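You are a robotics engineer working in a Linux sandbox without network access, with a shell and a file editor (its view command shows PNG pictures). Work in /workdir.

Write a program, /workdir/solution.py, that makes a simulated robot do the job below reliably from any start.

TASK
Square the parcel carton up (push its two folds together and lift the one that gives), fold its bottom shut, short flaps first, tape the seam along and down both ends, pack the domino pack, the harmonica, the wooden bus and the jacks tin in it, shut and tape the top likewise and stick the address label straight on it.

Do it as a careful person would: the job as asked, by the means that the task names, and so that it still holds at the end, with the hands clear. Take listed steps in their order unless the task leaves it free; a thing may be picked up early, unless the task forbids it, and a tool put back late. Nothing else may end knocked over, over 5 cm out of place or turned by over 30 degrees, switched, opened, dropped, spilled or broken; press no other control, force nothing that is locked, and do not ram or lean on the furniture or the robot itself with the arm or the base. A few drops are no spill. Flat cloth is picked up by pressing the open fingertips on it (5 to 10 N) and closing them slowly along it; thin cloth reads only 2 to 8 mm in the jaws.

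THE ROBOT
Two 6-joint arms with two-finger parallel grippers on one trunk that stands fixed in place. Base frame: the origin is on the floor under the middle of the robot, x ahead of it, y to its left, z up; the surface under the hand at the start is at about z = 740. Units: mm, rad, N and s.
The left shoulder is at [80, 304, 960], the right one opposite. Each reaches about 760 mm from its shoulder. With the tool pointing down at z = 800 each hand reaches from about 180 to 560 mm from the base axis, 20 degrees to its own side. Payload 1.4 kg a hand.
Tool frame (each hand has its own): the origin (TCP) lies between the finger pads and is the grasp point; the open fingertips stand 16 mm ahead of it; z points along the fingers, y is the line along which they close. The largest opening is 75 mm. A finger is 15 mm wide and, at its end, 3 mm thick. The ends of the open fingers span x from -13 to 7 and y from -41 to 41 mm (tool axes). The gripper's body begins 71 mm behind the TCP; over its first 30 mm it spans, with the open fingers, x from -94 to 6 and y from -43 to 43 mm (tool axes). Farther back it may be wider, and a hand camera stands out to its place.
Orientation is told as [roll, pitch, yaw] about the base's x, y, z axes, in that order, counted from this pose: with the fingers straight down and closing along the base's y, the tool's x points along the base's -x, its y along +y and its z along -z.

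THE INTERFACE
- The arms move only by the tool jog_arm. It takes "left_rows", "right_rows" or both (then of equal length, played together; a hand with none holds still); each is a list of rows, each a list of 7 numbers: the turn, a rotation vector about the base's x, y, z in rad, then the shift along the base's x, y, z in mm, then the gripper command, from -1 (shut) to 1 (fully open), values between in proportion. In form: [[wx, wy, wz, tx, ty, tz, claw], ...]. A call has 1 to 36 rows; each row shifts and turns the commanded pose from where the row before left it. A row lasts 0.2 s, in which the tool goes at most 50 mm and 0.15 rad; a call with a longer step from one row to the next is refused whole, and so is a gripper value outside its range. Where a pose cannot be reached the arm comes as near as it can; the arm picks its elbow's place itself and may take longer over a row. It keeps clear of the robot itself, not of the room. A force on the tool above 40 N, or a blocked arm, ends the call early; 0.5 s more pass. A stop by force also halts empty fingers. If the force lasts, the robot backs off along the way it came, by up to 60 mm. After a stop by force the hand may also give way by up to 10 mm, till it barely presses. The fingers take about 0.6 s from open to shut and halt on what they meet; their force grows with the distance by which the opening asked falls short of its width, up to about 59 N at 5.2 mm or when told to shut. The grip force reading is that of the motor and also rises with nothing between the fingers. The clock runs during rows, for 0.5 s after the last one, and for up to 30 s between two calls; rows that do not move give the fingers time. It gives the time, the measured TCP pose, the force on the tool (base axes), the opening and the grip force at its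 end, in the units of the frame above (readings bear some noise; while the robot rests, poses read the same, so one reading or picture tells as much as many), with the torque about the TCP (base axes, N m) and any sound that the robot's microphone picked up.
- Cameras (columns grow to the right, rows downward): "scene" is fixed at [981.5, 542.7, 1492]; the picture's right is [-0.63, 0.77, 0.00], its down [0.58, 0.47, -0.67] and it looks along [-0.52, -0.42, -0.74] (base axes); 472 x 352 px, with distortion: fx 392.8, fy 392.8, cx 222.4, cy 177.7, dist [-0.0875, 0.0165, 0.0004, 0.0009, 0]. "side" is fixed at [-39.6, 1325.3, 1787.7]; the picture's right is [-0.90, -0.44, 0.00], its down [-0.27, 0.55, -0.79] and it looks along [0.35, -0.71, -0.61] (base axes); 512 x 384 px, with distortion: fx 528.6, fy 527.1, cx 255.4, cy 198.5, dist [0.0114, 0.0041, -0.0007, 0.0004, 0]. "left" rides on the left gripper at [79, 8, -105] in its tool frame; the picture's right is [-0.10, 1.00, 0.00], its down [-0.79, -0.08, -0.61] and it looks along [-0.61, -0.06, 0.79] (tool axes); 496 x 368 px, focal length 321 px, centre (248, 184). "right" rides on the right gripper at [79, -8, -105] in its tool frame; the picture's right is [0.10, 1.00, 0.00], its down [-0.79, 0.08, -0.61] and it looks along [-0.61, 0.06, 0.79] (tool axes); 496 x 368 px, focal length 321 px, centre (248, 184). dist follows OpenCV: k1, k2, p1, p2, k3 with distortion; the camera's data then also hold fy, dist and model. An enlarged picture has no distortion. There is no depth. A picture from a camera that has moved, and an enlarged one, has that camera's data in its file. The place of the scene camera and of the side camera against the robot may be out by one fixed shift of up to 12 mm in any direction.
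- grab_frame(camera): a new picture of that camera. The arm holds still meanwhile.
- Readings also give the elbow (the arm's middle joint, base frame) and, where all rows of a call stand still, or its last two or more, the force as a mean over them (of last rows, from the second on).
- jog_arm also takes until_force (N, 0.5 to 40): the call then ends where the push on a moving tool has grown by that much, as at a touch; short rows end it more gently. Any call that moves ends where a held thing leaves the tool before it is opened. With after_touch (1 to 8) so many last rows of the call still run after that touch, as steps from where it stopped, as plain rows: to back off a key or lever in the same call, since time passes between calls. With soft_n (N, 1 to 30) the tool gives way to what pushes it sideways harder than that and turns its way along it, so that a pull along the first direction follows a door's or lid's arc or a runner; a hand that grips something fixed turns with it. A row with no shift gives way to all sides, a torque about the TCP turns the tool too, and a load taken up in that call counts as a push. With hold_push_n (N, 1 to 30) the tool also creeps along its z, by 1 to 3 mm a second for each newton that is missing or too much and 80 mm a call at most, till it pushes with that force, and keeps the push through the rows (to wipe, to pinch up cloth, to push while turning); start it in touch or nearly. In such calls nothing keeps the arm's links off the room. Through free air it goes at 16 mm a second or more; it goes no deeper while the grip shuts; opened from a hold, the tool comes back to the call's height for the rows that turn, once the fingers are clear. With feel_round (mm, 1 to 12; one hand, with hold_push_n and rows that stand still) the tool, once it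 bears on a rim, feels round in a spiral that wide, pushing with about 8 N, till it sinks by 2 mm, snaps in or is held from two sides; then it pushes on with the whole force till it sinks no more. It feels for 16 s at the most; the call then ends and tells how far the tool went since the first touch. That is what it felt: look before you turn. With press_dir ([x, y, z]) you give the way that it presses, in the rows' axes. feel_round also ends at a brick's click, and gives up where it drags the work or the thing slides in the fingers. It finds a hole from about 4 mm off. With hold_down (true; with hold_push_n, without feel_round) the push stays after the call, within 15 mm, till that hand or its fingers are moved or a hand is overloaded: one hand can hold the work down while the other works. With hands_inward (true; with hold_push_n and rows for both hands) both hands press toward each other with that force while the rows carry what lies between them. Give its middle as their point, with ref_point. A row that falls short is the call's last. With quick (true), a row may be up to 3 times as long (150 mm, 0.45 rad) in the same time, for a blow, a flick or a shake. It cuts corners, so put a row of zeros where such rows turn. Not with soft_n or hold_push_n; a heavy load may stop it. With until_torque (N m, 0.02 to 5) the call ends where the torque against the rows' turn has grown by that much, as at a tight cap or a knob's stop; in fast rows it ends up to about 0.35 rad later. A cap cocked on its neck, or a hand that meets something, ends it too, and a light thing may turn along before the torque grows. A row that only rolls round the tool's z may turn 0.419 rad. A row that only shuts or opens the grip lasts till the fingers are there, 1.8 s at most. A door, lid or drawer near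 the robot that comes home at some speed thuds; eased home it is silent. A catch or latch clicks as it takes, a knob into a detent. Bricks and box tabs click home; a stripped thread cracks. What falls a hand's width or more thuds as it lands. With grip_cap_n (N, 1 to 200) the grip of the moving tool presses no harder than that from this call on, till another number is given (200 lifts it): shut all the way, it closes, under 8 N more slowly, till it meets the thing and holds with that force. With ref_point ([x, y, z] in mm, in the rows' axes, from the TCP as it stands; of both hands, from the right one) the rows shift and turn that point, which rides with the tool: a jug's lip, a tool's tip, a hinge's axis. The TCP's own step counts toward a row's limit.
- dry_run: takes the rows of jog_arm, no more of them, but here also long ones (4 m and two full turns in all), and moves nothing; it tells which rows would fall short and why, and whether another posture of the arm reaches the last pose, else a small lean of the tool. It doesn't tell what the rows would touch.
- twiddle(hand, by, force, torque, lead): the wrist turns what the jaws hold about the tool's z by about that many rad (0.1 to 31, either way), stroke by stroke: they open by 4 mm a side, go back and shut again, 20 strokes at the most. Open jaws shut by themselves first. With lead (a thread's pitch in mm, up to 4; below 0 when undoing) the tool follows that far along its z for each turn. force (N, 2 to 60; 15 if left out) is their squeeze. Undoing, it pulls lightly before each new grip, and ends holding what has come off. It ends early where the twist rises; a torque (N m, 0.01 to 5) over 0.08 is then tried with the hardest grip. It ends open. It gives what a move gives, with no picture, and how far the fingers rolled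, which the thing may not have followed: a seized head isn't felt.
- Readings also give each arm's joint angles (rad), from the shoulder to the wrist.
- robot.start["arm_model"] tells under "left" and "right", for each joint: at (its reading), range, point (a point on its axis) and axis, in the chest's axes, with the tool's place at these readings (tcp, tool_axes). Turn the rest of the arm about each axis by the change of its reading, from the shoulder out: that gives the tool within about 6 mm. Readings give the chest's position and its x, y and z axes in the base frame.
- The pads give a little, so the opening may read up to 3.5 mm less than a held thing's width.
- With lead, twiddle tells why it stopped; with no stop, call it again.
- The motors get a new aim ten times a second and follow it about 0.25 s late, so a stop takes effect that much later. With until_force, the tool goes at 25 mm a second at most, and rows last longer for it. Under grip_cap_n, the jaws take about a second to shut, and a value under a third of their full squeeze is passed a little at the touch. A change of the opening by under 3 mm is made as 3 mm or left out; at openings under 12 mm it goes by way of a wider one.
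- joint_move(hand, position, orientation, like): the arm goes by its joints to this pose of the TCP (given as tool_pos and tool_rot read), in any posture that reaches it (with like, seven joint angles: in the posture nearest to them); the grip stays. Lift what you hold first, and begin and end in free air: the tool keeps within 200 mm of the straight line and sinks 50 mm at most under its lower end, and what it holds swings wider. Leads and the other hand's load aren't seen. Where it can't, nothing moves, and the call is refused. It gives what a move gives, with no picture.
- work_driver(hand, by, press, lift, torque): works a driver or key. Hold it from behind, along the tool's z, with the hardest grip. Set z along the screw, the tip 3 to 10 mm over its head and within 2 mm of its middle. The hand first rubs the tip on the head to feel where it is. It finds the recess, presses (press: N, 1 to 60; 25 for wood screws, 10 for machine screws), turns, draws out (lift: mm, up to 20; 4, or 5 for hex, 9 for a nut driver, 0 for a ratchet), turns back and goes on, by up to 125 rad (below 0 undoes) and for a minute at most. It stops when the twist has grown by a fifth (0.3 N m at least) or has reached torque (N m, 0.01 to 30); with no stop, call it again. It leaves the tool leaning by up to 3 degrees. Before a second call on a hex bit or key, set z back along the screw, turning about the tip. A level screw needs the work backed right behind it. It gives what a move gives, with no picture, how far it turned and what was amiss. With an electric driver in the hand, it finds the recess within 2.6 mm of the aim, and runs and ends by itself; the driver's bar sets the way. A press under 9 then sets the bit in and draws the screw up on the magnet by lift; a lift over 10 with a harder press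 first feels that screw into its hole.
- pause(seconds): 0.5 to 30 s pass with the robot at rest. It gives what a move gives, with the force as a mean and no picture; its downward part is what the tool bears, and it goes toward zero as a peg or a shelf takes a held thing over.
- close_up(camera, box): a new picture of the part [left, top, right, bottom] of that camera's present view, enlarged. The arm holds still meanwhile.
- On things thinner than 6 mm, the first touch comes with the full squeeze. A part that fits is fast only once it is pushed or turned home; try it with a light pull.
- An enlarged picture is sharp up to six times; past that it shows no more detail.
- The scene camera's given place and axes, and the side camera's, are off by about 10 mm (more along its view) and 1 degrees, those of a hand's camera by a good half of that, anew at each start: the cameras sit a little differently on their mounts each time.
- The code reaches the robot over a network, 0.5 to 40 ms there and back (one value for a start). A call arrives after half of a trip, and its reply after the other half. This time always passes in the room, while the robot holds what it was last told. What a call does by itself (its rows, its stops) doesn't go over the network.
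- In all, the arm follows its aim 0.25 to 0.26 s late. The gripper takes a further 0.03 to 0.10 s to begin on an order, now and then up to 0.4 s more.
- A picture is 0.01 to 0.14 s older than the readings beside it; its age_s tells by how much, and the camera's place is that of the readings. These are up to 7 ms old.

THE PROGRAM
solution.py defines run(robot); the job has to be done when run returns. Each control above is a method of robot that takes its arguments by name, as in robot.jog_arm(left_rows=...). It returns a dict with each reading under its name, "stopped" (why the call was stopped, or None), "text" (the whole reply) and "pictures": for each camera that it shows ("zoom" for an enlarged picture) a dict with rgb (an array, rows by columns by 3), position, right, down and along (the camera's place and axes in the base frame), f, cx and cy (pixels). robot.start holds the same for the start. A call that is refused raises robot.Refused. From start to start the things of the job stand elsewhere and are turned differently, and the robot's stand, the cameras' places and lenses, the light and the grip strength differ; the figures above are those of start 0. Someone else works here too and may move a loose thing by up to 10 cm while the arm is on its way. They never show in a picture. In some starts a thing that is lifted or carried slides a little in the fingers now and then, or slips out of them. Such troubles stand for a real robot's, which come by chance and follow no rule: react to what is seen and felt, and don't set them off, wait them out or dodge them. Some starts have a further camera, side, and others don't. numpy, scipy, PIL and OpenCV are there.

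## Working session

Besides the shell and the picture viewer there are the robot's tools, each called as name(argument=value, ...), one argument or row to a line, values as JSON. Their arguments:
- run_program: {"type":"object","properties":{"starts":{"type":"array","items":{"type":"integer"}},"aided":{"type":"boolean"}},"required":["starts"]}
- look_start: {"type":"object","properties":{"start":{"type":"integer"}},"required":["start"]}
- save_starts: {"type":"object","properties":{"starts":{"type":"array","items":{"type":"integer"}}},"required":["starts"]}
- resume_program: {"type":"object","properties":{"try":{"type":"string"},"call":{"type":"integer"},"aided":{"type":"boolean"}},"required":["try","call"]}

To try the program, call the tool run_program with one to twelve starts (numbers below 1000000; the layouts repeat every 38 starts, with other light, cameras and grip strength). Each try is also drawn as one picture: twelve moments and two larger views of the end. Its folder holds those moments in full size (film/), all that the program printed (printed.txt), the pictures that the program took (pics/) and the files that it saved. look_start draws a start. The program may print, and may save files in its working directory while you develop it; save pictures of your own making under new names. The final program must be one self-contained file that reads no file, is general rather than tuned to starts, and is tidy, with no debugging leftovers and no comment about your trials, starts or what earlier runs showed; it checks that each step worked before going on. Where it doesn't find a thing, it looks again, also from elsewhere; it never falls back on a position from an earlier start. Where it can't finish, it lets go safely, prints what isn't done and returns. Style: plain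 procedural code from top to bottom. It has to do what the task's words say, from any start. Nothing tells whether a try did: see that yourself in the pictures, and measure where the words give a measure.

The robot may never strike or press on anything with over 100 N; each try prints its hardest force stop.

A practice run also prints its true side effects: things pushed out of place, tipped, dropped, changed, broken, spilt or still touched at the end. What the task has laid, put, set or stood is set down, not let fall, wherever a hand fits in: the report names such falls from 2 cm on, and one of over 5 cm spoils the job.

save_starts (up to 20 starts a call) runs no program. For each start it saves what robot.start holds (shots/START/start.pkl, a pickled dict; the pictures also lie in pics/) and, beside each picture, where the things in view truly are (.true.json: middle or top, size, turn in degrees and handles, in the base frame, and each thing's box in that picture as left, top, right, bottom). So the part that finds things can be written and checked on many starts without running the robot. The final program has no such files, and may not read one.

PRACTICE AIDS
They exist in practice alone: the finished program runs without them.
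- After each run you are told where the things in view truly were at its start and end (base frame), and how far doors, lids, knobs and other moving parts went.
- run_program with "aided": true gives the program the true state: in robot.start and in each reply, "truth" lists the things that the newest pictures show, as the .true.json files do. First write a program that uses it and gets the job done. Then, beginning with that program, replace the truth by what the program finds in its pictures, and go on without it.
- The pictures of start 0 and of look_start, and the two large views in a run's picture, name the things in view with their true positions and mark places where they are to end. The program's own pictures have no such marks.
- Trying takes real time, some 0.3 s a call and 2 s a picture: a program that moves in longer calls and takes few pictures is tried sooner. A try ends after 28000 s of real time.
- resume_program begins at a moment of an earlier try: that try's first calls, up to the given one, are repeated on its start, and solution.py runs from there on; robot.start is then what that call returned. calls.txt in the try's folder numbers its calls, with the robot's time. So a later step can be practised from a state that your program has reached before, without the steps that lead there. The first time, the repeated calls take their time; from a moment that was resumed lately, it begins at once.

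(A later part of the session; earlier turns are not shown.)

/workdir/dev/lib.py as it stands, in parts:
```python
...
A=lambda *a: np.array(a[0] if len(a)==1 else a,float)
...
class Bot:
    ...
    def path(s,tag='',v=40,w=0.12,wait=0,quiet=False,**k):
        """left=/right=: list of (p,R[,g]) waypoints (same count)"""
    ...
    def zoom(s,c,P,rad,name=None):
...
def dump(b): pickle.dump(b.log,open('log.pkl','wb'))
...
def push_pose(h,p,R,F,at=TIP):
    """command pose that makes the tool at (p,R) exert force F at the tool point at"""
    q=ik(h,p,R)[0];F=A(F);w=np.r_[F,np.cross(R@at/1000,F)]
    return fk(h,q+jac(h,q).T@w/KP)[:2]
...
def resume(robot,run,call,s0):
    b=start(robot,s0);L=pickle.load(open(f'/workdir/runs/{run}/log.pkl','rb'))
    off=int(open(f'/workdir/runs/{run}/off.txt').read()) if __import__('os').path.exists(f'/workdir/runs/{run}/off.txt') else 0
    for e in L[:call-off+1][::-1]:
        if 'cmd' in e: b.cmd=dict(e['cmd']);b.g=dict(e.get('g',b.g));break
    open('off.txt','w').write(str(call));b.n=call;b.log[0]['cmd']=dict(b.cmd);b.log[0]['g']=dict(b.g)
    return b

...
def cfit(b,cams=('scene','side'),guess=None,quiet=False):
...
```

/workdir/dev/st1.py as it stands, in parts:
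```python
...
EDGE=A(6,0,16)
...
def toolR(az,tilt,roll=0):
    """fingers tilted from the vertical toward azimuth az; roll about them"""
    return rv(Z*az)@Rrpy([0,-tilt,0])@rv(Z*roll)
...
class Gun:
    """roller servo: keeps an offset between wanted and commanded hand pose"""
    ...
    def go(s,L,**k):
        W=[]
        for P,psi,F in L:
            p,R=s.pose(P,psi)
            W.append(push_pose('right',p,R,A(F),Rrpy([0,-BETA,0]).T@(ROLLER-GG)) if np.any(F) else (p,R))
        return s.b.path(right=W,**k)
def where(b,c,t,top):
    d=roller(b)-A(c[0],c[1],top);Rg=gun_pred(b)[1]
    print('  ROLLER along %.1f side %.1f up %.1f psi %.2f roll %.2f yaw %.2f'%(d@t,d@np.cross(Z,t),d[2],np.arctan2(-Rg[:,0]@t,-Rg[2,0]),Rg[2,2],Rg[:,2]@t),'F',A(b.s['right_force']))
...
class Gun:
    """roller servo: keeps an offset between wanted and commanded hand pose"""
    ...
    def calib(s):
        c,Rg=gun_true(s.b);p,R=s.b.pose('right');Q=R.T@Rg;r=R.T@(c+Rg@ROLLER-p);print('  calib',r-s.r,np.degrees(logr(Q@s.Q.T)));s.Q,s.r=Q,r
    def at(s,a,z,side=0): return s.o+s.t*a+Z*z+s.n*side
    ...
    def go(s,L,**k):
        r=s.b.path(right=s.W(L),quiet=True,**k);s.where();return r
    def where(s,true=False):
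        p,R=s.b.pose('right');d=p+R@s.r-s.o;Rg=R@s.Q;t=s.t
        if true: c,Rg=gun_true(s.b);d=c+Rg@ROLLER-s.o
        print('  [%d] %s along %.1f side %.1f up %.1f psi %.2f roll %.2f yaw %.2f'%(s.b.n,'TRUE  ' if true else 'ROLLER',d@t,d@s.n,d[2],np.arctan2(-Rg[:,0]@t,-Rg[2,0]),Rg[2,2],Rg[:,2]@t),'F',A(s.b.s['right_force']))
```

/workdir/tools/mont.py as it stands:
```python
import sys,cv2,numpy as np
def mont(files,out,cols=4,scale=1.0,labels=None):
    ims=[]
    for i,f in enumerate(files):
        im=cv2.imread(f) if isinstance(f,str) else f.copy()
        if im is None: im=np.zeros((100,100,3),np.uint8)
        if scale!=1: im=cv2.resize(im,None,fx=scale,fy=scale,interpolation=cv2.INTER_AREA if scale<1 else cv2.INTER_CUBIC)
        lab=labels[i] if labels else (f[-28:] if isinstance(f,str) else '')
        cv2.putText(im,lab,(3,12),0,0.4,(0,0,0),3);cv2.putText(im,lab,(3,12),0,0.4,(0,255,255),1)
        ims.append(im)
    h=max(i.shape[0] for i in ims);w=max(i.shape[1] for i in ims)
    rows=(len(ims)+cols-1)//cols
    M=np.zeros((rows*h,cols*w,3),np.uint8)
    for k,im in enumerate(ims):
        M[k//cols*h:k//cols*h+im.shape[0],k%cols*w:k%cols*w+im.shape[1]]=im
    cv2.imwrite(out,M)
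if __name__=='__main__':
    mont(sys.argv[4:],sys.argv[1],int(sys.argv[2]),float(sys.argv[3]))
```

```bash
cd /workdir; cat dev/st1.py; cat solution.py
```

```text
from lib import *
FT=A(0,-37.5,16)
def square(b,top=124):
    c=A(b.truth['parcel carton']['centre']);x=c[0];yA=c[1]+110;yB=c[1]-110;yC=yB-150;xe=x-45.5-76
    RL=rv(Y*-0.65)@rv(Z*-np.pi/2)@R0
    RR=rv(X*0.7)@Rrpy([0,-0.45,0])
    af=lambda t,R:(A(t)-R@FT,R)
    ft=lambda:b.pose('right')[0]+b.pose('right')[1]@FT
    tl=A(xe-12,yA-120,749);t2=A(xe+35,yC-8,749)
    b.path(left=[at_tip(tl+130*Z,RL)+(-1,),at_tip(tl+20*Z,RL)],right=[af(t2+150*Z,RR)+(1,),af(t2+20*Z,RR)],quiet=True)
    pl=touch(b,'left',[0,0,-40],quiet=True);pr=touch(b,'right',[0,0,-40],quiet=True)
    b.path(left=[(pl+[0,0,6],RL),(pl+[20,0,6],RL)],v=8,quiet=True)
    b.by('left',[0,0,-5],v=3,quiet=True);pl=b.pose('left')[0]
    b.go('left',*push_pose('left',pl,RL,[3,0,-15]),quiet=True)
    b.go('right',pr+[0,22,1.5],RR,v=5,quiet=True)
    t0=ft();r0=147;W=[]
    for th in list(range(10,top,10))+[top]:
        a=np.radians(th);r=r0-min(th,40)*.3-5*np.clip((th-70)/20,0,1)
        F=A(0,np.cos(a),-np.sin(a))*1.5*(th<85)+A(0,np.sin(a),np.cos(a))*1
        R=rv(X*(.7+0.3*min(1,th/20)))@Rrpy([0,-0.45+0.6*np.clip((th-80)/20,0,1),0])
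        W.append(push_pose('right',*af(t0+[0,r0-r*np.cos(a),r*np.sin(a)],R),F,FT))
    b.path(right=W,v=12,quiet=True);b.call('pause',seconds=8);print('max',ang(b))
    b.path(right=W[-2:5:-1],v=12,quiet=True)
    b.by('right',[0,-50,10],v=15,quiet=True)
    t=tip(b,'left')
    b.path(left=[at_tip(t+[-5,0,15],RL),at_tip(t+[-45,0,50],RL),at_tip(t+[-45,0,220],RL)],quiet=True)
def flipR(h,p,lean=.8,roll=.8):
    s=1 if h=='left' else -1
    return rv(Y*p)@rv(X*-s*lean)@rv(Z*s*roll)@R0
S={'left':1,'right':-1}
EDGE=A(6,0,16)
def both(c,az,p,d,F=0,lean=.93,dv=0*Z):
    """both hands' poses, flat sides on walls d from c; az turns the pair about z"""
    W={};Q=rv(Z*az)
    for h,s in S.items():
        R=Q@flipR(h,p,lean,np.pi/2);u=Q@Y
        W[h]=push_pose(h,c+s*(u*d-dv)-R@EDGE,R,-s*u*F,EDGE)
    return W
def seq(b,L,g=None,**k): return b.path(**{h:[w[h]+(() if g is None else (g,)) for w in L] for h in S},**k)
def edge(b,h): p,R=b.pose(h);return p+R@EDGE
L0=np.c_[Y,Z,X]
def corners(th,closed=0):
    e=A(-np.cos(th),np.sin(th),0)
    return A([s*78.5*e+t*111.75*X+k*Z for s in(-1,1) for t in(-1,1) for k in((-121.5,121.5) if not closed else (-49,121.5))])
def flip_pose(xy,phi,al,th,gam,sg,depth=22,off=0,lead=0,lift=0):
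    """tool pose on the back bottom flap; returns pose, carton centre and axes"""
    Rc=rv(Z*al)@rv(Y*phi)@L0
    g=76.75*A(-np.cos(th),np.sin(th),0)+A(off,0,-121.5+depth)
    z=749+lift-(corners(th)@Rc.T)[:,2].min()+(Rc@g)[2]
    p=A(xy[0],xy[1],z);Rl=rv(Z*al)@rv(Y*(phi+lead))@L0
    return (p,Rl@frame(A(np.sin(gam),0,np.cos(gam)),y=sg*Y)),p-Rc@g,Rc
def fl_pose(xy,phi,al,th,tilt,gam=.7,free=56,lift=0,g0=None,pts=None):
    """crease at xy, carton tilted by phi, flap held at the slope tilt; TCP free mm from the crease"""
    Rc=rv(Z*al)@rv(Y*phi)@L0;Rl=rv(Z*al)@rv(Y*tilt)@L0
    g=76.75*A(-np.cos(th),np.sin(th),0)+A(0,0,-45.5)
    z=749+lift-(corners(th)@Rc.T)[:,2].min()+(Rc@g)[2]
    k=A(xy[0],xy[1],z)
    return k-Rl[:,2]*free-Rl[:,0]*10,Rl@frame(A(np.sin(gam),0,np.cos(gam)),y=-Y)
def panels(c,R,th,ang={},end='bottom'):
    """obstacle boxes of the carton; ang: fold angles (deg) of the flaps at `end`"""
    u,v,w=R.T;e=-u*np.cos(th)+v*np.sin(th);n=u*np.sin(th)+v*np.cos(th);O={};H={}
    for nm,p,o,d,L in(('front',c-76.75*e,-v,45.5,220),('back',c+76.75*e,v,45.5,220),('left',c+111.75*u,n,41,150),('right',c-111.75*u,-n,41,150)):
        t=np.cross(w,o);O['w'+nm[0]]=(p,np.c_[o,t,w],A(1.75,L/2,d))
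        for s,tag in((-1,'bottom'),(1,'top')):
            a=np.radians(ang.get(nm,0) if tag==end else 0);f=s*w*np.cos(a)-o*np.sin(a);m=o*np.cos(a)+s*w*np.sin(a)
            O[tag[0]+nm[0]]=(p+s*w*d+f*38,np.c_[m,t,f],A(1.75,L/2-3,38))
            if tag==end: H[nm]=(p+s*w*d,o,s*w)
    return O,H
def arc(H,a,r=52,gap=4,along=0):
    k,o,up=H;a=np.radians(a)
    return k+(up*np.cos(a)-o*np.sin(a))*r+(o*np.cos(a)+up*np.sin(a))*gap+np.cross(up,o)*along
def toolR(az,tilt,roll=0):
    """fingers tilted from the vertical toward azimuth az; roll about them"""
    return rv(Z*az)@Rrpy([0,-tilt,0])@rv(Z*roll)
def reach(h,t,az,tilt,roll=0,m=.12):
    while tilt<1.5 and ik(h,*at_tip(t,toolR(az,tilt,roll)))[1]<m: tilt+=.04
    return at_tip(t,toolR(az,tilt,roll))
def flip1(b,to=(420,0)):
    c,R,th=cfit(b);u,v,w=R.T;al=np.arctan2(w[1],w[0])
    k=cpoints(c,R,th)['back bottom flap']
    p1,R1=fl_pose(k,0,al,th,.6,free=52)
    p0=p1.copy();p0[2]=k[2]+6;p0=p0-w*6
    b.path(right=[(p0-w*45-u*40+Z*60,R1,.5),(p0-w*35-u*20,R1),(p0,R1)],quiet=True)
    b.path(right=[(p0+Z*5,R1,0),(p0+Z*15,R1,-.5),(p0+Z*35,R1,-1),(p0+Z*60,R1),(p0+Z*90-w*10,R1)],wait=1,quiet=True);cfit(b)
    b.path(right=roll_path(to,-.25,th,.7,0),v=25,w=.1,wait=1);cfit(b)
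    b.grip('right',.2,quiet=True);p,R=b.cmd['right'];b.go('right',*ease('right',p-R[:,2]*55,R),quiet=True);cfit(b)
FE=A(-5,0,16)
def fold_pose(h,H,a,r=52,gap=0,along=0,p=.3):
    k,o,up=H;s=S[h];az=np.arctan2(s*o[1],s*o[0])-np.pi/2
    R=rv((o*np.cos(np.radians(a))+up*np.sin(np.radians(a)))*-s*p*max(0,1-a/60))@rv(Z*az)@flipR(h,0,np.interp(a,[0,45,90],[1.0,.85,.68]),-np.pi/2)
    return arc(H,a,r,gap+1.75,along)-R@FE,R
def fold_short(b,top=115):
    c,R,th=cfit(b);O,H=panels(c,R,np.pi/2);H={h:max((H['left'],H['right']),key=lambda k:S[h]*k[1][1]) for h in S}
    P=lambda a,**k:{h:fold_pose(h,H[h],a,**k) for h in S}
    E=lambda W:{h:ease(h,*W[h]) for h in W}
    seq(b,[E(P(0,gap=45,r=90)),P(0,gap=25)],g=.3,quiet=True)
    for a in(15,40,65,90,top):
        seq(b,[P(a-12),P(a)],v=10,quiet=a not in(40,top));cfit(b)
    b.call('pause',seconds=6)
    seq(b,[P(a) for a in(100,80,60,40)],v=12,quiet=True)
    seq(b,[E(P(0,gap=20,r=95))],quiet=True);cfit(b)
def ease(h,p,R,m=.1,at=TIP):
    """the same fingertip place, with the fingers pitched outward as far as the reach needs"""
    t=p+R@at;d=unit((t-BASE[h])*[1,1,0]);n=np.cross(d,Z)
    for a in np.arange(0,1.2,.03):
        Ra=rv(n*a)@R
        if ik(h,t-Ra@at,Ra)[1]>=m: return t-Ra@at,Ra
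    return p,R
def roll_path(c,al,th,gam,off):
    """hand poses that stand the carton up about its near edge, ending with its middle at c"""
    d=A(np.cos(al),np.sin(al));n=A(-d[1],d[0]);E=A(c)-77*d-n*(77*np.cos(th)+off)
    return [fl_pose(E+d*(155*np.sin(ph)-167*np.cos(ph)),ph,al,th,min(ph+.15,1.57),gam,free=60,lift=l) for ph,l in((.75,15),(.95,12),(1.15,2),(1.3,-1),(1.45,-3),(1.57,-5))]
def ends(c,azu,th,z,p=-.45,inn=0):
    """both hands on the short flaps of a standing tube"""
    u=A(np.cos(azu),np.sin(azu),0);R=rv(Z*(azu+th-np.pi))@Rrpy([0,p,0])
    return {h:(A(c[0],c[1],z)+s*u*(111.75-inn),R) for h,s in S.items()}
def true_up(b,to=(420,0),back=92):
    c,R,th=cfit(b);az=np.arctan2(R[1,0],R[0,0]);E=lambda W:{h:ease(h,*W[h]) for h in W};r=np.radians
    seq(b,[E(ends(c,az,th,1025,-.55)),ends(c,az,th,972,-.55)],g=.2,quiet=True)
    seq(b,[ends(c,az,th,972,-.55)],g=-1,wait=5,quiet=True)
    seq(b,[ends(to,r(78-(t-90)*.3),r(t),974,-.55) for t in np.linspace(90,132,4)],v=15,w=.08,quiet=True);b.call('pause',seconds=8);cfit(b)
    seq(b,[ends(to,r(90-(t-90)*.55),r(t),973,-.55) for t in np.linspace(130,back,4)],v=15,w=.08,quiet=True);cfit(b)
    seq(b,[ends(to,r(90),r(back),973,-.55)],g=.2,wait=5,quiet=True)
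    seq(b,[E(ends(to,r(90),r(back),1025,-.55))],quiet=True)
def on_back(c,az,z,gam=.7):
    """right hand on the long flap that is at the back when the long way has azimuth az=pi/2"""
    u=A(np.cos(az),np.sin(az),0);v=np.cross(u,Z)
    return A(c[0],c[1],z)+76.75*v,frame(u*np.sin(gam)-Z*np.cos(gam),y=-v)
def turn(b,to=(420,-65),az1=.12):
    c,R,th=cfit(b);az=np.arctan2(R[1,0],R[0,0]);z=c[2]+45.5+60
    p,Rt=on_back(c,az,z)
    b.path(left=[([300,330,1000],R0),(None,None)],right=[ease('right',p-Rt[:,2]*60+Z*15,Rt)+(.1,),(p,Rt)],quiet=True);b.grip('right',-1,wait=4,quiet=True)
    b.path(right=[on_back(c[:2]*(1-f)+A(to)*f,az*(1-f)+az1*f,z+1) for f in np.linspace(0,1,6)],v=20,w=.1,quiet=True)
    b.grip('right',.1,quiet=True);p,Rt=b.cmd['right'];b.go('right',p-Rt[:,2]*60-Rt[:,1]*0,quiet=True)
def fold_long(b):
    c,R,th=cfit(b);O,H=panels(c,R,np.pi/2);H={h:max((H['front'],H['back']),key=lambda k:S[h]*k[1][1]) for h in S}
    P=lambda a,c=None,**k:{h:fold_pose(h,H[h],a if h=='left' or c is None else c,r=k.get('r',50),gap=k.get('gap',0)) for h in S}
    E=lambda W:{h:ease(h,*W[h]) for h in W}
    seq(b,[E(P(0,gap=45,r=90)),P(0,gap=25)],g=.3,quiet=True)
    seq(b,[P(a) for a in(0,15,30,45,55)],v=10);cfit(b)
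    seq(b,[P(45,a) for a in(70,85,100)],v=10);b.call('pause',seconds=5);cfit(b)
    seq(b,[P(45,70),P(45),P(70,40),P(85,40),P(100,40)],v=10);b.call('pause',seconds=5);cfit(b)
    seq(b,[P(70,40),P(40),E(P(0,gap=20,r=95))],v=15,quiet=True);cfit(b)
def hold(b,c,t,top,a=72,F=14,w=1):
    """left fingers on both long flaps, a mm from the middle along t"""
    R=toolR(np.arctan2(-t[1],-t[0])-.6,.75);P=A(c[0],c[1],top)+t*a
    b.path(left=[(P+Z*75-R@EDGE,R,w),(P-R@EDGE,R)],v=15,quiet=True)
    b.go('left',*push_pose('left',P-R@EDGE,R,[0,0,-F],EDGE),v=5,wait=2)
BETA=.5;GG=A(-48,-21,-4)
def take_gun(b):
    c,Rg=gunT(b);R=grasp_R(Rg,BETA,0);p=c+Rg@GG
    b.path(right=[(p+[0,0,170],R,.4),(p+[0,0,70],R),(p,R)],quiet=True);b.grip('right',-1,wait=5,quiet=True)
    b.by('right',[0,0,60],v=15)
def gun_at(P,t,psi):
    Rg=gun_R(t,psi);return A(P)+Rg@(GG-ROLLER),grasp_R(Rg,BETA,0)
def roller(b):
    p,R=b.pose('right');return p+R@Rrpy([0,-BETA,0]).T@(ROLLER-GG)
def jpath(h,a,c,n=8):
    qa,qc=ik(h,*a)[0],ik(h,*c)[0]
    return [fk(h,qa+(qc-qa)*i/n)[:2] for i in range(1,n+1)]
def tip_fold(h,H,a,r=50,gap=0,along=0):
    k,o,up=H;s=S[h];az=np.arctan2(s*o[1],s*o[0])-np.pi/2
    R=rv(Z*az)@rv(Y*-.3)@rv(X*-s*np.interp(a,[0,45,90],[.95,.8,.65]))@R0
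    return at_tip(arc(H,a,r,gap+4,along),R)
def fold_long(b):
    c,R,th=cfit(b);O,H=panels(c,R,np.pi/2);H={h:max((H['front'],H['back']),key=lambda k:S[h]*k[1][1]) for h in S}
    P=lambda a,c=None,**k:{h:tip_fold(h,H[h],a if h=='left' or c is None else c,**k) for h in S}
    E=lambda W:{h:ease(h,*W[h]) for h in W}
    seq(b,[E(P(0,gap=45,r=90)),P(0,gap=25)],g=-1,quiet=True)
    seq(b,[P(a) for a in(0,15,30,45,55)],v=10);cfit(b)
    seq(b,[P(45,a) for a in(70,85,102)],v=10);b.call('pause',seconds=5);cfit(b)
    seq(b,[P(45,70),P(45),P(70,40),P(85,40),P(102,40)],v=10);b.call('pause',seconds=5);cfit(b)
    seq(b,[P(70,40),P(40),E(P(0,gap=20,r=95))],v=15,quiet=True);cfit(b)
def deep_pose(h,H,a,r=52):
    k,o,up=H;s=S[h];az=np.arctan2(s*o[1],s*o[0])-np.pi/2
    R=rv(Z*az)@flipR(h,-.15,np.interp(a,[60,90,120,150],[.75,.6,.45,.25]),-np.pi/2)
    return arc(H,a,r,1.75)-R@A(np.interp(a,[60,100],[-5,6]),0,16),R
def dp(h,H,a,r=55):
    k,o,up=H;s=S[h];az=np.arctan2(s*o[1],s*o[0])-np.pi/2
    R=rv(Z*az)@rv(Y*-.35)@rv(X*-s*np.interp(a,[60,90,120,150],[.5,.4,.25,.08]))@R0
    return at_tip(arc(H,a,r,1.75+np.interp(a,[60,150],[2,3])),R)
def side_pose(h,H,a,r=58,gap=0,along=0,lean=None,p=0,roll=-np.pi/2):
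    k,o,up=H;s=S[h];az=np.arctan2(s*o[1],s*o[0])-np.pi/2
    R=rv(Z*az)@rv(Z*s*p)@flipR(h,0,lean or np.interp(a,[0,45,90],[1.25,.95,.68]),roll)
    return arc(H,a,r,gap+1.75,along)-R@FE,R
def nrm(H,a):
    k,o,up=H;a=np.radians(a);return -(o*np.cos(a)+up*np.sin(a))
def polar(H,p):
    k,o,up=H;d=p-k;return np.degrees(np.arctan2(-d@o,d@up)),np.hypot(d@o,d@up)
def resync(b,hs=('left','right')):
    for h in hs: b.sync(h)
def line_pose(h,H,a,r=56,gap=0,along=0,p=.24,lean=None):
    k,o,up=H;s=S[h];az=np.arctan2(s*o[1],s*o[0])-np.pi/2
    l=lean or np.interp(a,[0,20,45,90],[1.35,1.2,.85,.45])
    R=rv(Z*az)@rv(X*-s*l)@rv(Y*-p)@R0
    return at_tip(arc(H,a,r,gap+2.5,along),R)
def short_pose(h,H,a,r=52,gap=0,p=.3):
    k,o,up=H;s=S[h];az=np.arctan2(s*o[1],s*o[0])-np.pi/2
    R=rv(nrm(H,a)*s*p*max(0,1-a/60))@rv(Z*az)@flipR(h,0,np.interp(a,[0,45,90,120,150],[1.05,.9,.72,.6,.42]),-np.pi/2)
    e=A(np.interp(a,[55,85],[-5,6]),0,16)
    return arc(H,a,r,gap+1.75)-R@e,R,e
def sides(b,names):
    c,R,th=cfit(b);O,H=panels(c,R,np.pi/2);return c,R,{h:max([H[n] for n in names],key=lambda k:S[h]*k[1][1]) for h in S}
def fold_short(b,top=148,dbg=False):
    resync(b);c,R,H=sides(b,('left','right'))
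    def P(a,F=0,**k):
        W={}
        for h in S:
            p,R,e=short_pose(h,H[h],a,**k);W[h]=push_pose(h,p,R,nrm(H[h],a)*F,e)
        return W
    E=lambda W:{h:ease(h,*W[h]) for h in W}
    seq(b,[E(P(0,gap=45,r=90)),P(0,gap=25)],g=.3,quiet=True)
    for L in((5,15,30),(45,60),(75,90,105),(120,135),(top,)):
        seq(b,[P(a,min(a/4,5)) for a in L],v=10,quiet=not dbg)
        if dbg: print([A(polar(H[h],b.pose(h)[0]+b.pose(h)[1]@short_pose(h,H[h],L[-1])[2])) for h in S]);cfit(b,('scene',))
    b.call('pause',seconds=6);cfit(b)
    seq(b,[P(a) for a in(135,120,100,80,60)],v=12,quiet=True)
    seq(b,[E(P(10,gap=20,r=95))],quiet=True);cfit(b)
def fold_long(b,dbg=False):
    resync(b);c,R,H=sides(b,('front','back'))
    t=R[:,0]*np.sign(R[0,0])
    def P(a,F=0,d=0,**k):
        W={}
        for h in S:
            p,R=line_pose(h,H[h],a,lean=np.interp(a,[0,20,45,90],[1.35,1.2,.9,.6]),**k);W[h]=push_pose(h,p-S[h]*t*d,R,nrm(H[h],a)*F)
        return W
    seq(b,[{h:line_pose(h,H[h],0,gap=30,r=110,lean=.9) for h in S},P(0,gap=15)],g=-1,quiet=True)
    for L in(((5,4,0),(15,7,0),(30,9,0)),((45,9,0),),((60,9,15),),((75,9,35),),((90,9,45),)):
        seq(b,[P(*a,r=np.interp(a[0],[30,90],[56,48])) for a in L],v=10,quiet=not dbg)
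        if dbg: print([A(polar(H[h],tip(b,h))) for h in S]);cfit(b,('scene',))
    b.call('pause',seconds=6);cfit(b)
    seq(b,[P(70,0,45,r=48),P(45,0,45,r=48),P(20,0,45,r=70,gap=20)],v=15,quiet=True);cfit(b)
def fold_long(b,dbg=False):
    resync(b)
    for h,g in(('right','left'),('left','right')):
        c,R,H=sides(b,('front','back'))
        brace=lambda gap,r=-9:line_pose(g,H[g],0,r=r,gap=gap,lean=1.25)
        def P(a,gap=0,r=None):
            return line_pose(h,H[h],a,r=r or np.interp(a,[10,50],[46,52]),gap=gap,lean=np.interp(a,[0,20,45,90],[1.35,1.25,.9,.55]))
        if h=='right': seq(b,[{h:line_pose(h,H[h],0,gap=30,r=110,lean=.9) for h in S}],g=-1,quiet=True)
        seq(b,[{h:P(0,20),g:brace(25)},{h:P(0,3),g:brace(-3)}],g=-1,v=15,quiet=True)
        for L in((10,),(20,),(35,),(50,),(70,),(85,97)):
            b.path(**{h:[P(a,-3) for a in L]},v=10,quiet=not dbg)
            if dbg: print(A(polar(H[h],tip(b,h))));cfit(b,('scene',))
        b.call('pause',seconds=6);cfit(b)
        seq(b,[{h:P(70),g:brace(10)},{h:P(45),g:brace(25)},{h:P(10,20,60),g:brace(30,40)}],v=15,quiet=True)
    cfit(b)
def take_gun(b,s0=30):
    T=alltruth(s0)['red tape gun'];c,Rg=A(T['centre']),rv(Z*np.radians(T['yaw']));R=grasp_R(Rg,BETA,0);p=c+Rg@GG
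    resync(b,['right'])
    b.path(right=[(p+[0,0,170],R,.4),(p+[0,0,70],R),(p,R)],quiet=True);b.grip('right',-1,wait=5,quiet=True)
    b.by('right',[0,0,60],v=15)
def gunT(b,cams=('scene','side','right')):
    for cam in cams:
        b.pic(cam);T={t['name']:t for t in b.last['truth']}
        if 'red tape gun' in T:
            T=T['red tape gun'];print('  GUN',T['centre'],T['yaw'],T['tilt'],T['handles']);return
def tapeT(b):
    for t in b.last.get('truth') or []:
        if 'tape' in t['name'] and 'gun' not in t['name']: print('  TAPE',t)
def gun_pred(b):
    p,R=b.pose('right');Rg=R@Rrpy([0,-BETA,0]).T;return p-Rg@GG,Rg
class Gun:
    """roller servo: keeps an offset between wanted and commanded hand pose"""
    def __init__(s,b,t): s.b=b;s.t=t;s.dp=np.zeros(3);s.dr=np.zeros(3);s.n=np.cross(Z,t)
    def pose(s,P,psi):
        p,R=gun_at(P,s.t,psi);return p+s.dp,rv(s.dr)@R
    def learn(s):
        pc,Rc=s.b.cmd['right'];pm,Rm=s.b.pose('right');s.dp=pc-pm;s.dr=logr(Rc@Rm.T)
    def go(s,L,**k):
        W=[]
        for P,psi,F in L:
            p,R=s.pose(P,psi)
            W.append(push_pose('right',p,R,A(F),Rrpy([0,-BETA,0]).T@(ROLLER-GG)) if np.any(F) else (p,R))
        return s.b.path(right=W,**k)
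def where(b,c,t,top):
    d=roller(b)-A(c[0],c[1],top);Rg=gun_pred(b)[1]
    print('  ROLLER along %.1f side %.1f up %.1f psi %.2f roll %.2f yaw %.2f'%(d@t,d@np.cross(Z,t),d[2],np.arctan2(-Rg[:,0]@t,-Rg[2,0]),Rg[2,2],Rg[:,2]@t),'F',A(b.s['right_force']))
HANDLE=A(-93.5,-17.3,0)
def gun_true(b,cams=('right','scene','side')):
    from scipy.optimize import least_squares
    for cam in cams:
        b.pic(cam);T={t['name']:t for t in b.last['truth']}
        if 'red tape gun' in T: break
    T=T['red tape gun'];c=A(T['centre']);R1=gun_pred(b)[1]
    def f(w):
        R=rv(w)@R1;yaw=np.radians(T['yaw'])
        return np.r_[c+R@HANDLE-A(T['handles'][0]),(np.degrees(np.arccos(R[2,2]))-T['tilt'])*1.5,(R[1,0]*np.cos(yaw)-R[0,0]*np.sin(yaw))*100,w*3]
    w=least_squares(f,np.zeros(3)).x;return c,rv(w)@R1
class Gun:
    """roller servo: keeps an offset between wanted and commanded hand pose"""
    def __init__(s,b,c,t,top):
        s.b=b;s.t=t;s.dp=np.zeros(3);s.dr=np.zeros(3);s.n=np.cross(Z,t);s.o=A(c[0],c[1],top);s.Q=Rrpy([0,-BETA,0]).T;s.r=s.Q@(ROLLER-GG)
    def calib(s):
        c,Rg=gun_true(s.b);p,R=s.b.pose('right');Q=R.T@Rg;r=R.T@(c+Rg@ROLLER-p);print('  calib',r-s.r,np.degrees(logr(Q@s.Q.T)));s.Q,s.r=Q,r
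    def at(s,a,z,side=0): return s.o+s.t*a+Z*z+s.n*side
    def pose(s,P,psi):
        R=gun_R(s.t,psi)@s.Q.T;return P-R@s.r+s.dp,rv(s.dr)@R
    def learn(s):
        pc,Rc=s.b.cmd['right'];pm,Rm=s.b.pose('right');s.dp=pc-pm;s.dr=logr(Rc@Rm.T)
    def W(s,L):
        W=[]
        for a,z,psi,fa,fz in L:
            p,R=s.pose(s.at(a,z),psi)
            W.append(push_pose('right',p,R,s.t*fa+Z*fz,s.r) if fa or fz else (p,R))
        return W
    def go(s,L,**k):
        r=s.b.path(right=s.W(L),quiet=True,**k);s.where();return r
    def where(s,true=False):
        p,R=s.b.pose('right');d=p+R@s.r-s.o;Rg=R@s.Q;t=s.t
        if true: c,Rg=gun_true(s.b);d=c+Rg@ROLLER-s.o
        print('  [%d] %s along %.1f side %.1f up %.1f psi %.2f roll %.2f yaw %.2f'%(s.b.n,'TRUE  ' if true else 'ROLLER',d@t,d@s.n,d[2],np.arctan2(-Rg[:,0]@t,-Rg[2,0]),Rg[2,2],Rg[:,2]@t),'F',A(s.b.s['right_force']))
import sys;sys.path.insert(0,'/workdir/dev')
from st1 import *
def run(robot):
    b=resume(robot,'064_start30',145,30)
    c,R,th=cfit(b);t=-R[:,0]*np.sign(R[0,0]);top=c[2]+47.3
    G=Gun(b,c,t,top);G.calib();G.dp=A(3,1,12);G.dr=np.radians([3.6,-1.8,.5]);G.where()
    az=np.arctan2(-t[1],-t[0])
    def L(a,side,d,F):
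        R=toolR(az-d,.75);return push_pose('left',G.at(a,0,side)-R@EDGE,R,[0,0,-F],EDGE)
    b.path(left=[L(72,-25,.7,14)+(0,),L(60,-50,.9,14)+(-1,),L(30,-56,1.2,14),L(-20,-56,1.4,14)],v=12);cfit(b)
    G.go([(-30,11.5,.65,0,-7),(10,11.5,.65,0,-7)],v=8);G.where(1);cfit(b)
    G.go([(50,11.5,.65,0,-7),(100,11.5,.7,0,-7)],v=8);G.where(1);b.zoom('scene',G.at(0,0),150,'a')
    G.go([(112,11.5,.7,0,-6),(121,8,.7,-4,-4),(125,0,.7,-5,0),(125,-20,.7,-5,0),(125,-42,.7,-5,0)],v=5);G.where(1);cfit(b);b.zoom('side',G.at(125,-20),100,'b')
    for psi in(.55,.42):
        G.go([(125,-42,psi,-5,0)],v=5,w=.05,wait=2);G.where(1);print([l for l in b.log[-2].keys() if 'sound' in l]);b.zoom('side',G.at(125,-20),100,'c%d'%(psi*100))
    dump(b)
```

```bash
cd /workdir; cat tools/z.py; cat tools/film.py; python tools/z.py 'runs/065_start30/[abc]*.png' 2 1; cat runs/065_start30/printed.txt | cut -c1-220 | head -50; cat runs/064_start30/solution.py
```

```text
import sys,glob,cv2;sys.path.insert(0,'/workdir/tools')
from mont import mont
R=sorted(glob.glob('/workdir/runs/*'),key=lambda s:int(s.split('/')[-1].split('_')[0]))[-1]
fs=sorted(glob.glob(R+'/'+sys.argv[1]+'.png'));g=float(sys.argv[4]) if len(sys.argv)>4 else 1
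mont([(255*(cv2.imread(f)/255.)**g).astype('u1') for f in fs],'/workdir/v/a.png',int(sys.argv[2]),float(sys.argv[3]),[f.split('/')[-1] for f in fs])
import sys,glob,cv2;sys.path.insert(0,'/workdir/tools')
from mont import mont
R=sorted(glob.glob('/workdir/runs/*'),key=lambda s:int(s.split('/')[-1].split('_')[0]))[-1]
if len(sys.argv)>4: R=glob.glob('/workdir/runs/'+sys.argv[4]+'_*')[0]
fs=sorted(glob.glob(R+'/film/*.png'))
if len(sys.argv)>1 and sys.argv[1]!='all': fs=[fs[int(i)] for i in sys.argv[1].split(',')]
cols=int(sys.argv[2]) if len(sys.argv)>2 else 3
ims=[cv2.imread(f) for f in fs];sc=float(sys.argv[3]) if len(sys.argv)>3 else 1000/cols/ims[0].shape[1]
mont(ims,'/workdir/v/a.png',cols,sc,[f.split('/')[-1] for f in fs])
  CARTON [402.3 -93.  870.4] u [98. 20.  0.] w [   0.   -0. -100.] th 88.7 e1 Kb=90 Kt=2 fb=90 lb=94 rb=90 rt=0
  calib [20.9  1.7 19.5] [-1.5  6.1 -1.7]
  [148] ROLLER along -76.5 side -1.5 up 10.4 psi 0.65 roll -0.02 yaw 0.09 F [1.7 0.4 1.5]
[149] t=181.8      l [358.5 -40.6 928.6] err [-21.4 -43.5  31.6] [-13.4   5.9  -4.2] F [-11.2  -4.6  21.9] w 0.0 40.4
    ! heard: rip
  CARTON [436.8 -38.4 868.1] u [100.  -0.   0.] w [   0.   -2. -100.] th 89.2 e1 Kb=91 Kt=-8 fb=90 lb=94 rb=95 rt=-3
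  [152] ROLLER along 0.7 side 7.6 up 8.9 psi 0.66 roll 0.01 yaw 0.03 F [2.1 0.7 4.1]
  [153] TRUE   along -1.6 side 8.6 up 9.2 psi 0.67 roll 0.02 yaw 0.03 F [2.1 0.7 4.1]
  CARTON [437.  -38.1 868.2] u [100.  -0.   0.] w [   0.   -2. -100.] th 89.3 e1 Kb=91 Kt=-8 fb=90 lb=94 rb=95 rt=-3
  [156] ROLLER along 122.7 side 17.2 up -16.3 psi 0.56 roll 0.05 yaw 0.07 F [ 1.1  0.  -3.7]
  [157] TRUE   along 120.8 side 19.4 up -19.5 psi 0.57 roll 0.05 yaw 0.07 F [ 1.1  0.  -3.7]
  [159] ROLLER along 92.8 side 8.3 up -24.6 psi 0.82 roll 0.03 yaw 0.00 F [-0.4  0.2 -3.5]
  [160] TRUE   along 91.1 side 11.8 up -26.4 psi 0.82 roll 0.03 yaw 0.02 F [-0.4  0.2 -3.5]
  CARTON [438.7 -37.9 868.2] u [100.  -1.   0.] w [   0.   -2. -100.] th 89.9 e1 Kb=91 fb=90 ft=19 lb=95 rb=95 rt=-3
  [164] ROLLER along 90.8 side 5.7 up -26.7 psi 0.68 roll 0.01 yaw -0.01 F [-1.7  0.2 -5.7]
  [165] TRUE   along 89.7 side 7.9 up -29.9 psi 0.68 roll 0.02 yaw 0.00 F [-1.7  0.2 -5.7]
[]
  [167] ROLLER along 88.0 side 2.9 up -25.4 psi 0.56 roll -0.00 yaw -0.02 F [-3.6 -2.   1.1]
  [168] TRUE   along 87.8 side 7.7 up -30.2 psi 0.56 roll 0.02 yaw -0.01 F [-3.6 -2.   1.1]
[]
import sys;sys.path.insert(0,'/workdir/dev')
from st1 import *
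def run(robot):
    b=resume(robot,'062_start30',126,30)
    c,R,th=cfit(b);t=-R[:,0]*np.sign(R[0,0]);top=c[2]+47.3
    G=Gun(b,c,t,top)
    for i in range(2):
        G.calib();G.learn();G.go([(-135,-42,.25,0,0)])
    G.where(1);G.learn();G.go([(-125,-42,.25,6,0)],v=4,wait=3);G.where(1);b.zoom('scene',G.at(-125,-30),90,'a')
    G.go([(-125,-20,.3,6,0),(-125,0,.38,6,0)],v=5);G.where(1);b.zoom('scene',G.at(-125,-30),90,'b')
    G.go([(-121,8,.5,4,-4),(-112,11.5,.6,0,-7),(-75,11.5,.65,0,-7)],v=5);G.where(1);b.zoom('scene',G.at(-125,-30),90,'c');cfit(b)
    b.zoom('side',G.at(-125,-30),90,'d');tapeT(b)
    dump(b)Traceback (most recent call last):
  File "/workdir/tools/z.py", line 5, in <module>
    mont([(255*(cv2.imread(f)/255.)**g).astype('u1') for f in fs],'/workdir/v/a.png',int(sys.argv[2]),float(sys.argv[3]),[f.split('/')[-1] for f in fs])
    ~~~~^^^^^^^^^^^^^^^^^^^^^^^^^^^^^^^^^^^^^^^^^^^^^^^^^^^^^^^^^^^^^^^^^^^^^^^^^^^^^^^^^^^^^^^^^^^^^^^^^^^^^^^^^^^^^^^^^^^^^^^^^^^^^^^^^^^^^^^^^^^^^^^^
  File "/workdir/tools/mont.py", line 11, in mont
    h=max(i.shape[0] for i in ims);w=max(i.shape[1] for i in ims)
ValueError: max() iterable argument is empty
```

View /workdir/v/a.png

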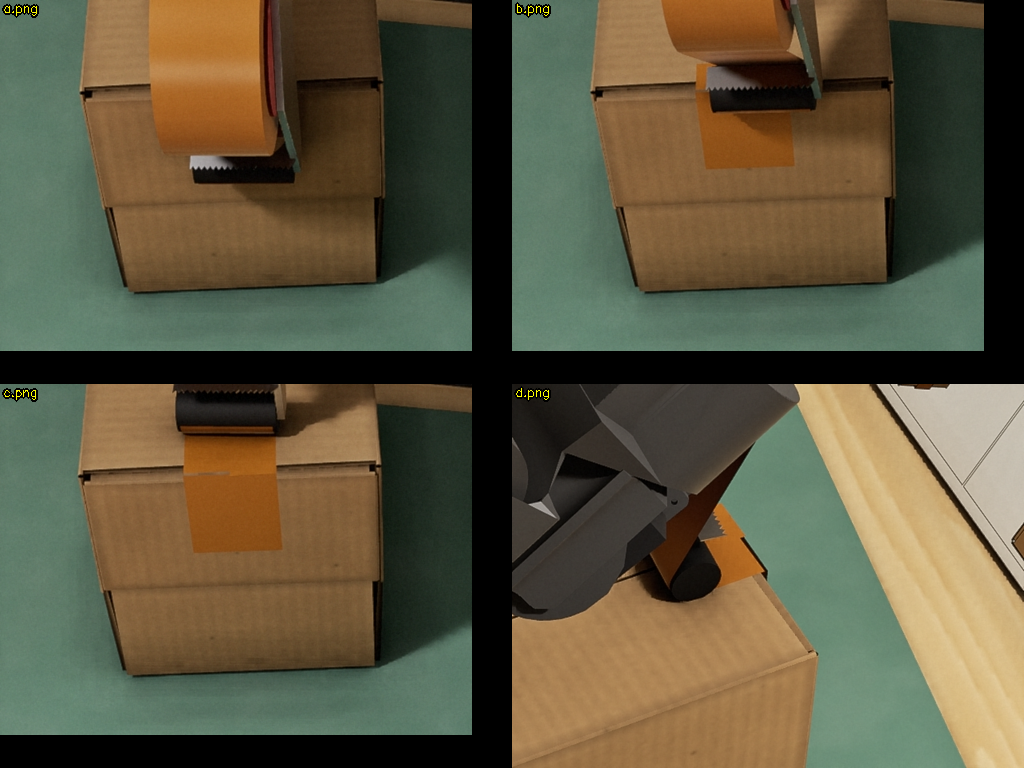

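```bash
cd /workdir; python tools/z.py '[abc]*' 2 1
```

```text
(no output)
```

View /workdir/v/a.png

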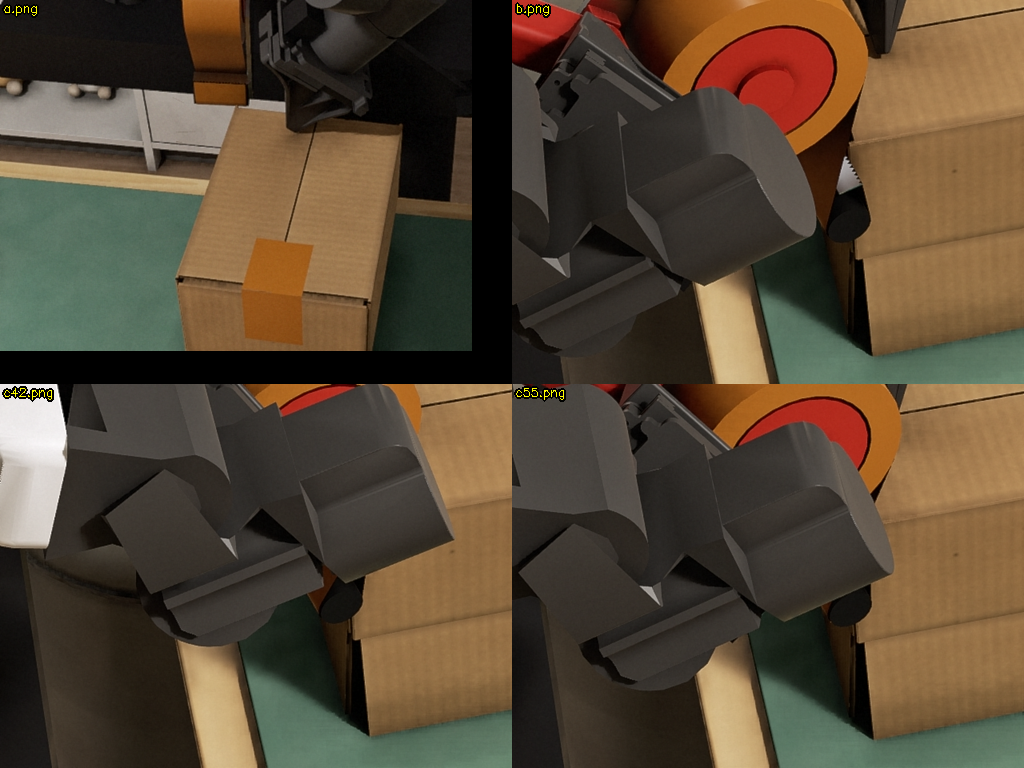

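```bash
cd /workdir
cat > solution.py <<'E'
import sys;sys.path.insert(0,'/workdir/dev')
from st1 import *
def run(robot):
    b=resume(robot,'064_start30',145,30)
    c,R,th=cfit(b);t=-R[:,0]*np.sign(R[0,0]);top=c[2]+47.3
    G=Gun(b,c,t,top);G.calib();G.dp=A(3,1,12);G.dr=np.radians([3.6,-1.8,.5]);G.where()
    az=np.arctan2(-t[1],-t[0])
    def L(a,side,d,F,z=0):
        R=toolR(az-d,.75);return push_pose('left',G.at(a,z,side)-R@EDGE,R,[0,0,-F],EDGE)
    def snd(r): print('    ',[l for l in r['text'].split('\n') if 'heard' in l])
    b.path(left=[L(72,0,.6,0,5),L(72,0,.6,0,22)],v=10);cfit(b)
    b.path(left=[L(60,-50,.9,0,25)+(-1,),L(30,-56,1.2,0,25),L(-20,-56,1.4,0,25),L(-20,-56,1.4,0,0)],v=20)
    b.path(left=[L(-20,-56,1.4,16)],v=5,wait=1);cfit(b)
    snd(G.go([(-30,11.5,.65,0,-7),(10,11.5,.65,0,-7)],v=8));G.where(1);cfit(b)
    snd(G.go([(50,11.5,.65,0,-7),(100,11.5,.7,0,-7)],v=8));G.where(1);b.zoom('scene',G.at(0,0),150,'a')
    snd(G.go([(112,11.5,.7,0,-6),(121,8,.7,-4,-4),(125,0,.7,-5,0),(125,-20,.7,-5,0),(125,-42,.7,-5,0)],v=5));G.where(1);cfit(b);b.zoom('side',G.at(125,-20),100,'b')
    for psi in(.55,.42):
        snd(G.go([(125,-42,psi,-5,0)],v=5,w=.05,wait=2));G.where(1);b.zoom('side',G.at(125,-20),100,'c%d'%(psi*100))
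    dump(b)
E
```

```text
(no output)
```

resume_program(
  try="064_start30",
  call=145,
  aided=true,
)

```text
start 30: the program ran to its end; ended at 201 s after 28 calls; force stops 0; side effects: parcel front bottom is still touched; parcel gun is still touched; picture: runs/066_start30/film.png
truly, at the start (base frame, mm): parcel carton middle [455.0, 105.0, 751.0], turned -90.0 degrees; domino pack middle [321.0, 433.0, 763.0], turned -67.0 degrees; parcel carton inside top [415.0, 105.0, 827.0], turned -90.0 degrees; harmonica middle [335.0, 315.0, 759.0], turned -93.0 degrees; wooden bus middle [419.0, -409.0, 764.0], turned 57.0 degrees; jacks tin middle [406.0, 328.0, 763.0], turned -79.0 degrees; address label middle [523.0, 340.0, 824.0], turned -90.0 degrees; parcel carton back bottom flap middle [371.0, -45.0, 760.0], turned to 0.0 degrees (shut 90.0, open 0.0); parcel carton right bottom flap middle [375.0, -80.0, 753.0], turned to -0.0 degrees (shut 90.0, open 0.0); parcel carton front bottom flap middle [371.0, 105.0, 751.0], turned to 0.0 degrees (shut 90.0, open 0.0); parcel carton back wall middle [455.0, -45.0, 760.0], turned to 178.0 degrees (shut 90.0, open 0.0); parcel carton left bottom flap middle [375.0, 140.0, 757.0], turned to 0.0 degrees (shut 90.0, open 0.0); parcel carton right wall middle [455.0, -80.0, 753.0], turned to 2.0 degrees (shut 90.0, open 0.0); packing board middle [455.0, 30.0, 744.0], turned -90.0 degrees; parcel carton left wall middle [455.0, 140.0, 757.0], turned to 2.0 degrees (shut 90.0, open 0.0); parcel carton back top flap middle [539.0, -45.0, 760.0], turned to 0.0 degrees (shut 90.0, open 0.0)
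truly, at the end (base frame, mm): parcel carton middle [389.0, -19.0, 870.0], turned -169.0 degrees; domino pack middle [321.0, 433.0, 763.0], turned -68.0 degrees; parcel carton inside top [404.0, -95.0, 910.0], turned -169.0 degrees; harmonica middle [335.0, 315.0, 759.0], turned -93.0 degrees; wooden bus middle [419.0, -409.0, 764.0], turned 57.0 degrees; jacks tin middle [406.0, 328.0, 763.0], turned -79.0 degrees; address label middle [523.0, 340.0, 824.0], turned -90.0 degrees; parcel carton front bottom flap middle [397.0, -57.0, 916.0], turned to 90.4 degrees (shut 90.0, open 0.0); red tape gun middle [296.0, -112.0, 1065.0], turned 17.0 degrees; parcel carton left bottom flap middle [475.0, -80.0, 910.0], turned to 93.5 degrees (shut 90.0, open 0.0); parcel carton back bottom flap middle [409.0, -133.0, 916.0], turned to 90.3 degrees (shut 90.0, open 0.0); parcel carton right bottom flap middle [331.0, -110.0, 912.0], turned to 90.8 degrees (shut 90.0, open 0.0); parcel carton left wall middle [512.0, -73.0, 870.0], turned to 88.7 degrees (shut 90.0, open 0.0); parcel carton front top flap middle [389.0, -20.0, 787.0], turned to 0.4 degrees (shut 90.0, open 0.0); parcel carton back wall middle [416.0, -171.0, 870.0], turned to 91.3 degrees (shut 90.0, open 0.0); parcel carton right wall middle [293.0, -117.0, 870.0], turned to 88.7 degrees (shut 90.0, open 0.0)
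truly, parts that move: parcel carton back bottom flap turns from 90 (shut) to 0 (open) degrees: 0 at the start, 0 to 90.4 on the way, 90.3 at the end; parcel carton right bottom flap turns from 90 (shut) to 0 (open) degrees: -0 at the start, -0 to 90.8 on the way, 90.8 at the end; parcel carton front bottom flap turns from 90 (shut) to 0 (open) degrees: 0 at the start, 0 to 90.4 on the way, 90.4 at the end; parcel carton back wall turns from 90 (shut) to 0 (open) degrees: 178 at the start, 91.3 to 178 on the way, 91.3 at the end; parcel carton left bottom flap turns from 90 (shut) to 0 (open) degrees: 0 at the start, 0 to 93.6 on the way, 93.5 at the end; parcel carton right wall turns from 90 (shut) to 0 (open) degrees: 2 at the start, 2 to 88.7 on the way, 88.7 at the end; parcel carton left wall turns from 90 (shut) to 0 (open) degrees: 2 at the start, 2 to 88.7 on the way, 88.7 at the end; parcel carton back top flap turns from 90 (shut) to 0 (open) degrees: 0 at the start, 0 to 2.2 on the way, 2.2 at the end
  CARTON [402.3 -93.  870.4] u [98. 20.  0.] w [   0.   -0. -100.] th 88.7 e1 Kb=90 Kt=2 fb=90 lb=94 rb=90 rt=0
  calib [20.9  1.7 19.5] [-1.5  6.1 -1.7]
  [148] ROLLER along -76.5 side -1.5 up 10.4 psi 0.65 roll -0.02 yaw 0.09 F [1.7 0.4 1.5]
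[149] t=180.9      l [ 325.6 -104.9  953.1] err [-0.1 -0.1 -2.3] [-0.4  0.2  0.3] F [ 0.5 -0.5 -0.9] w 75.1 0.0
  CARTON [401.5 -90.4 870.4] u [98. 20.  0.] w [   0.    0. -100.] th 88.7 e1 Kb=90 fb=90 ft=4 lb=94 rb=90 rt=0
[152] t=183.6      l [406.5 -28.2 935.6] err [-1.9 -0.1  2. ] [-0.2  0.3 -0.5] F [-0.4  1.2  1.3] w 0.0 40.9
[153] t=186.9      l [403.5 -24.8 923.6] err [ 28.  -32.3  31.1] [-9.1 -7.6 -1.8] F [-3.7  2.1 20.3] w 0.0 41.7
  CARTON [402.3 -92.7 870.4] u [98. 20. -0.] w [  -0.    0. -100.] th 88.7 e1 Kb=90 fb=90 ft=2 lb=94 rb=90
  [156] ROLLER along 1.4 side 5.8 up 9.9 psi 0.65 roll 0.00 yaw 0.03 F [ 2.  -0.2  3.3]
     ['heard: rip, rip']
  [157] TRUE   along -2.8 side 7.1 up 11.6 psi 0.67 roll -0.00 yaw 0.05 F [ 2.  -0.2  3.3]
  CARTON [402.5 -94.7 870.4] u [98. 20. -0.] w [  -0.    0. -100.] th 88.7 e1 Kb=90 fb=90 ft=1 lb=94 rb=90
  [160] ROLLER along 93.1 side 4.8 up 10.8 psi 0.70 roll 0.00 yaw 0.02 F [1.3 1.2 4.1]
     ['heard: rip, rip']
  [161] TRUE   along 90.1 side 4.6 up 10.6 psi 0.71 roll 0.00 yaw 0.02 F [1.3 1.2 4.1]
  [163] ROLLER along 68.1 side -1.4 up 7.8 psi 0.97 roll 0.01 yaw -0.04 F [-0.4 -1.   3.8]
     ['heard: rip, rip']
  [164] TRUE   along 65.5 side 3.3 up 11.4 psi 0.99 roll 0.04 yaw -0.03 F [-0.4 -1.   3.8]
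  CARTON [402.5 -94.9 870.4] u [98. 20. -0.] w [  -0.    0. -100.] th 88.7 e1 Kb=90 fb=90 ft=0 lb=94 rb=91
  [168] ROLLER along 57.2 side -7.0 up 9.8 psi 0.86 roll -0.01 yaw -0.07 F [-1.9 -0.2  1.1]
     []
  [169] TRUE   along 54.1 side -4.7 up 10.9 psi 0.87 roll 0.00 yaw -0.07 F [-1.9 -0.2  1.1]
  [171] ROLLER along 47.7 side -12.4 up 9.9 psi 0.76 roll -0.04 yaw -0.08 F [-1.1 -0.8  4.9]
     ['heard: rip']
  [172] TRUE   along 45.0 side -11.6 up 10.5 psi 0.78 roll -0.03 yaw -0.07 F [-1.1 -0.8  4.9]
```

```bash
cd /workdir
cat > solution.py <<'E'
import sys;sys.path.insert(0,'/workdir/dev')
from st1 import *
def run(robot):
    b=resume(robot,'066_start30',161,30)
    c,R,th=cfit(b);t=-R[:,0]*np.sign(R[0,0]);top=c[2]+47.3
    G=Gun(b,c,t,top);G.calib();G.dp=A(3,1,12);G.dr=np.radians([3.6,-1.8,.5]);G.where()
    def snd(r): print('    ',[l for l in r['text'].split('\n') if 'heard' in l])
    for L in([(112,11.5,.7,1,-5)],[(122,9,.7,1,-2)],[(127,0,.7,1,0)],[(125,-15,.7,-1,-1)],[(125,-42,.7,-4,-1)]):
        snd(G.go(L,v=6,wait=1))
    G.where(1);cfit(b);b.zoom('side',G.at(125,-20),100,'b');b.zoom('scene',G.at(0,0),150,'a')
    for psi in(.55,.42):
        snd(G.go([(125,-42,psi,-5,0)],v=5,w=.05,wait=2));G.where(1);b.zoom('side',G.at(125,-20),100,'c%d'%(psi*100))
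    dump(b)
E
```

```text
(no output)
```

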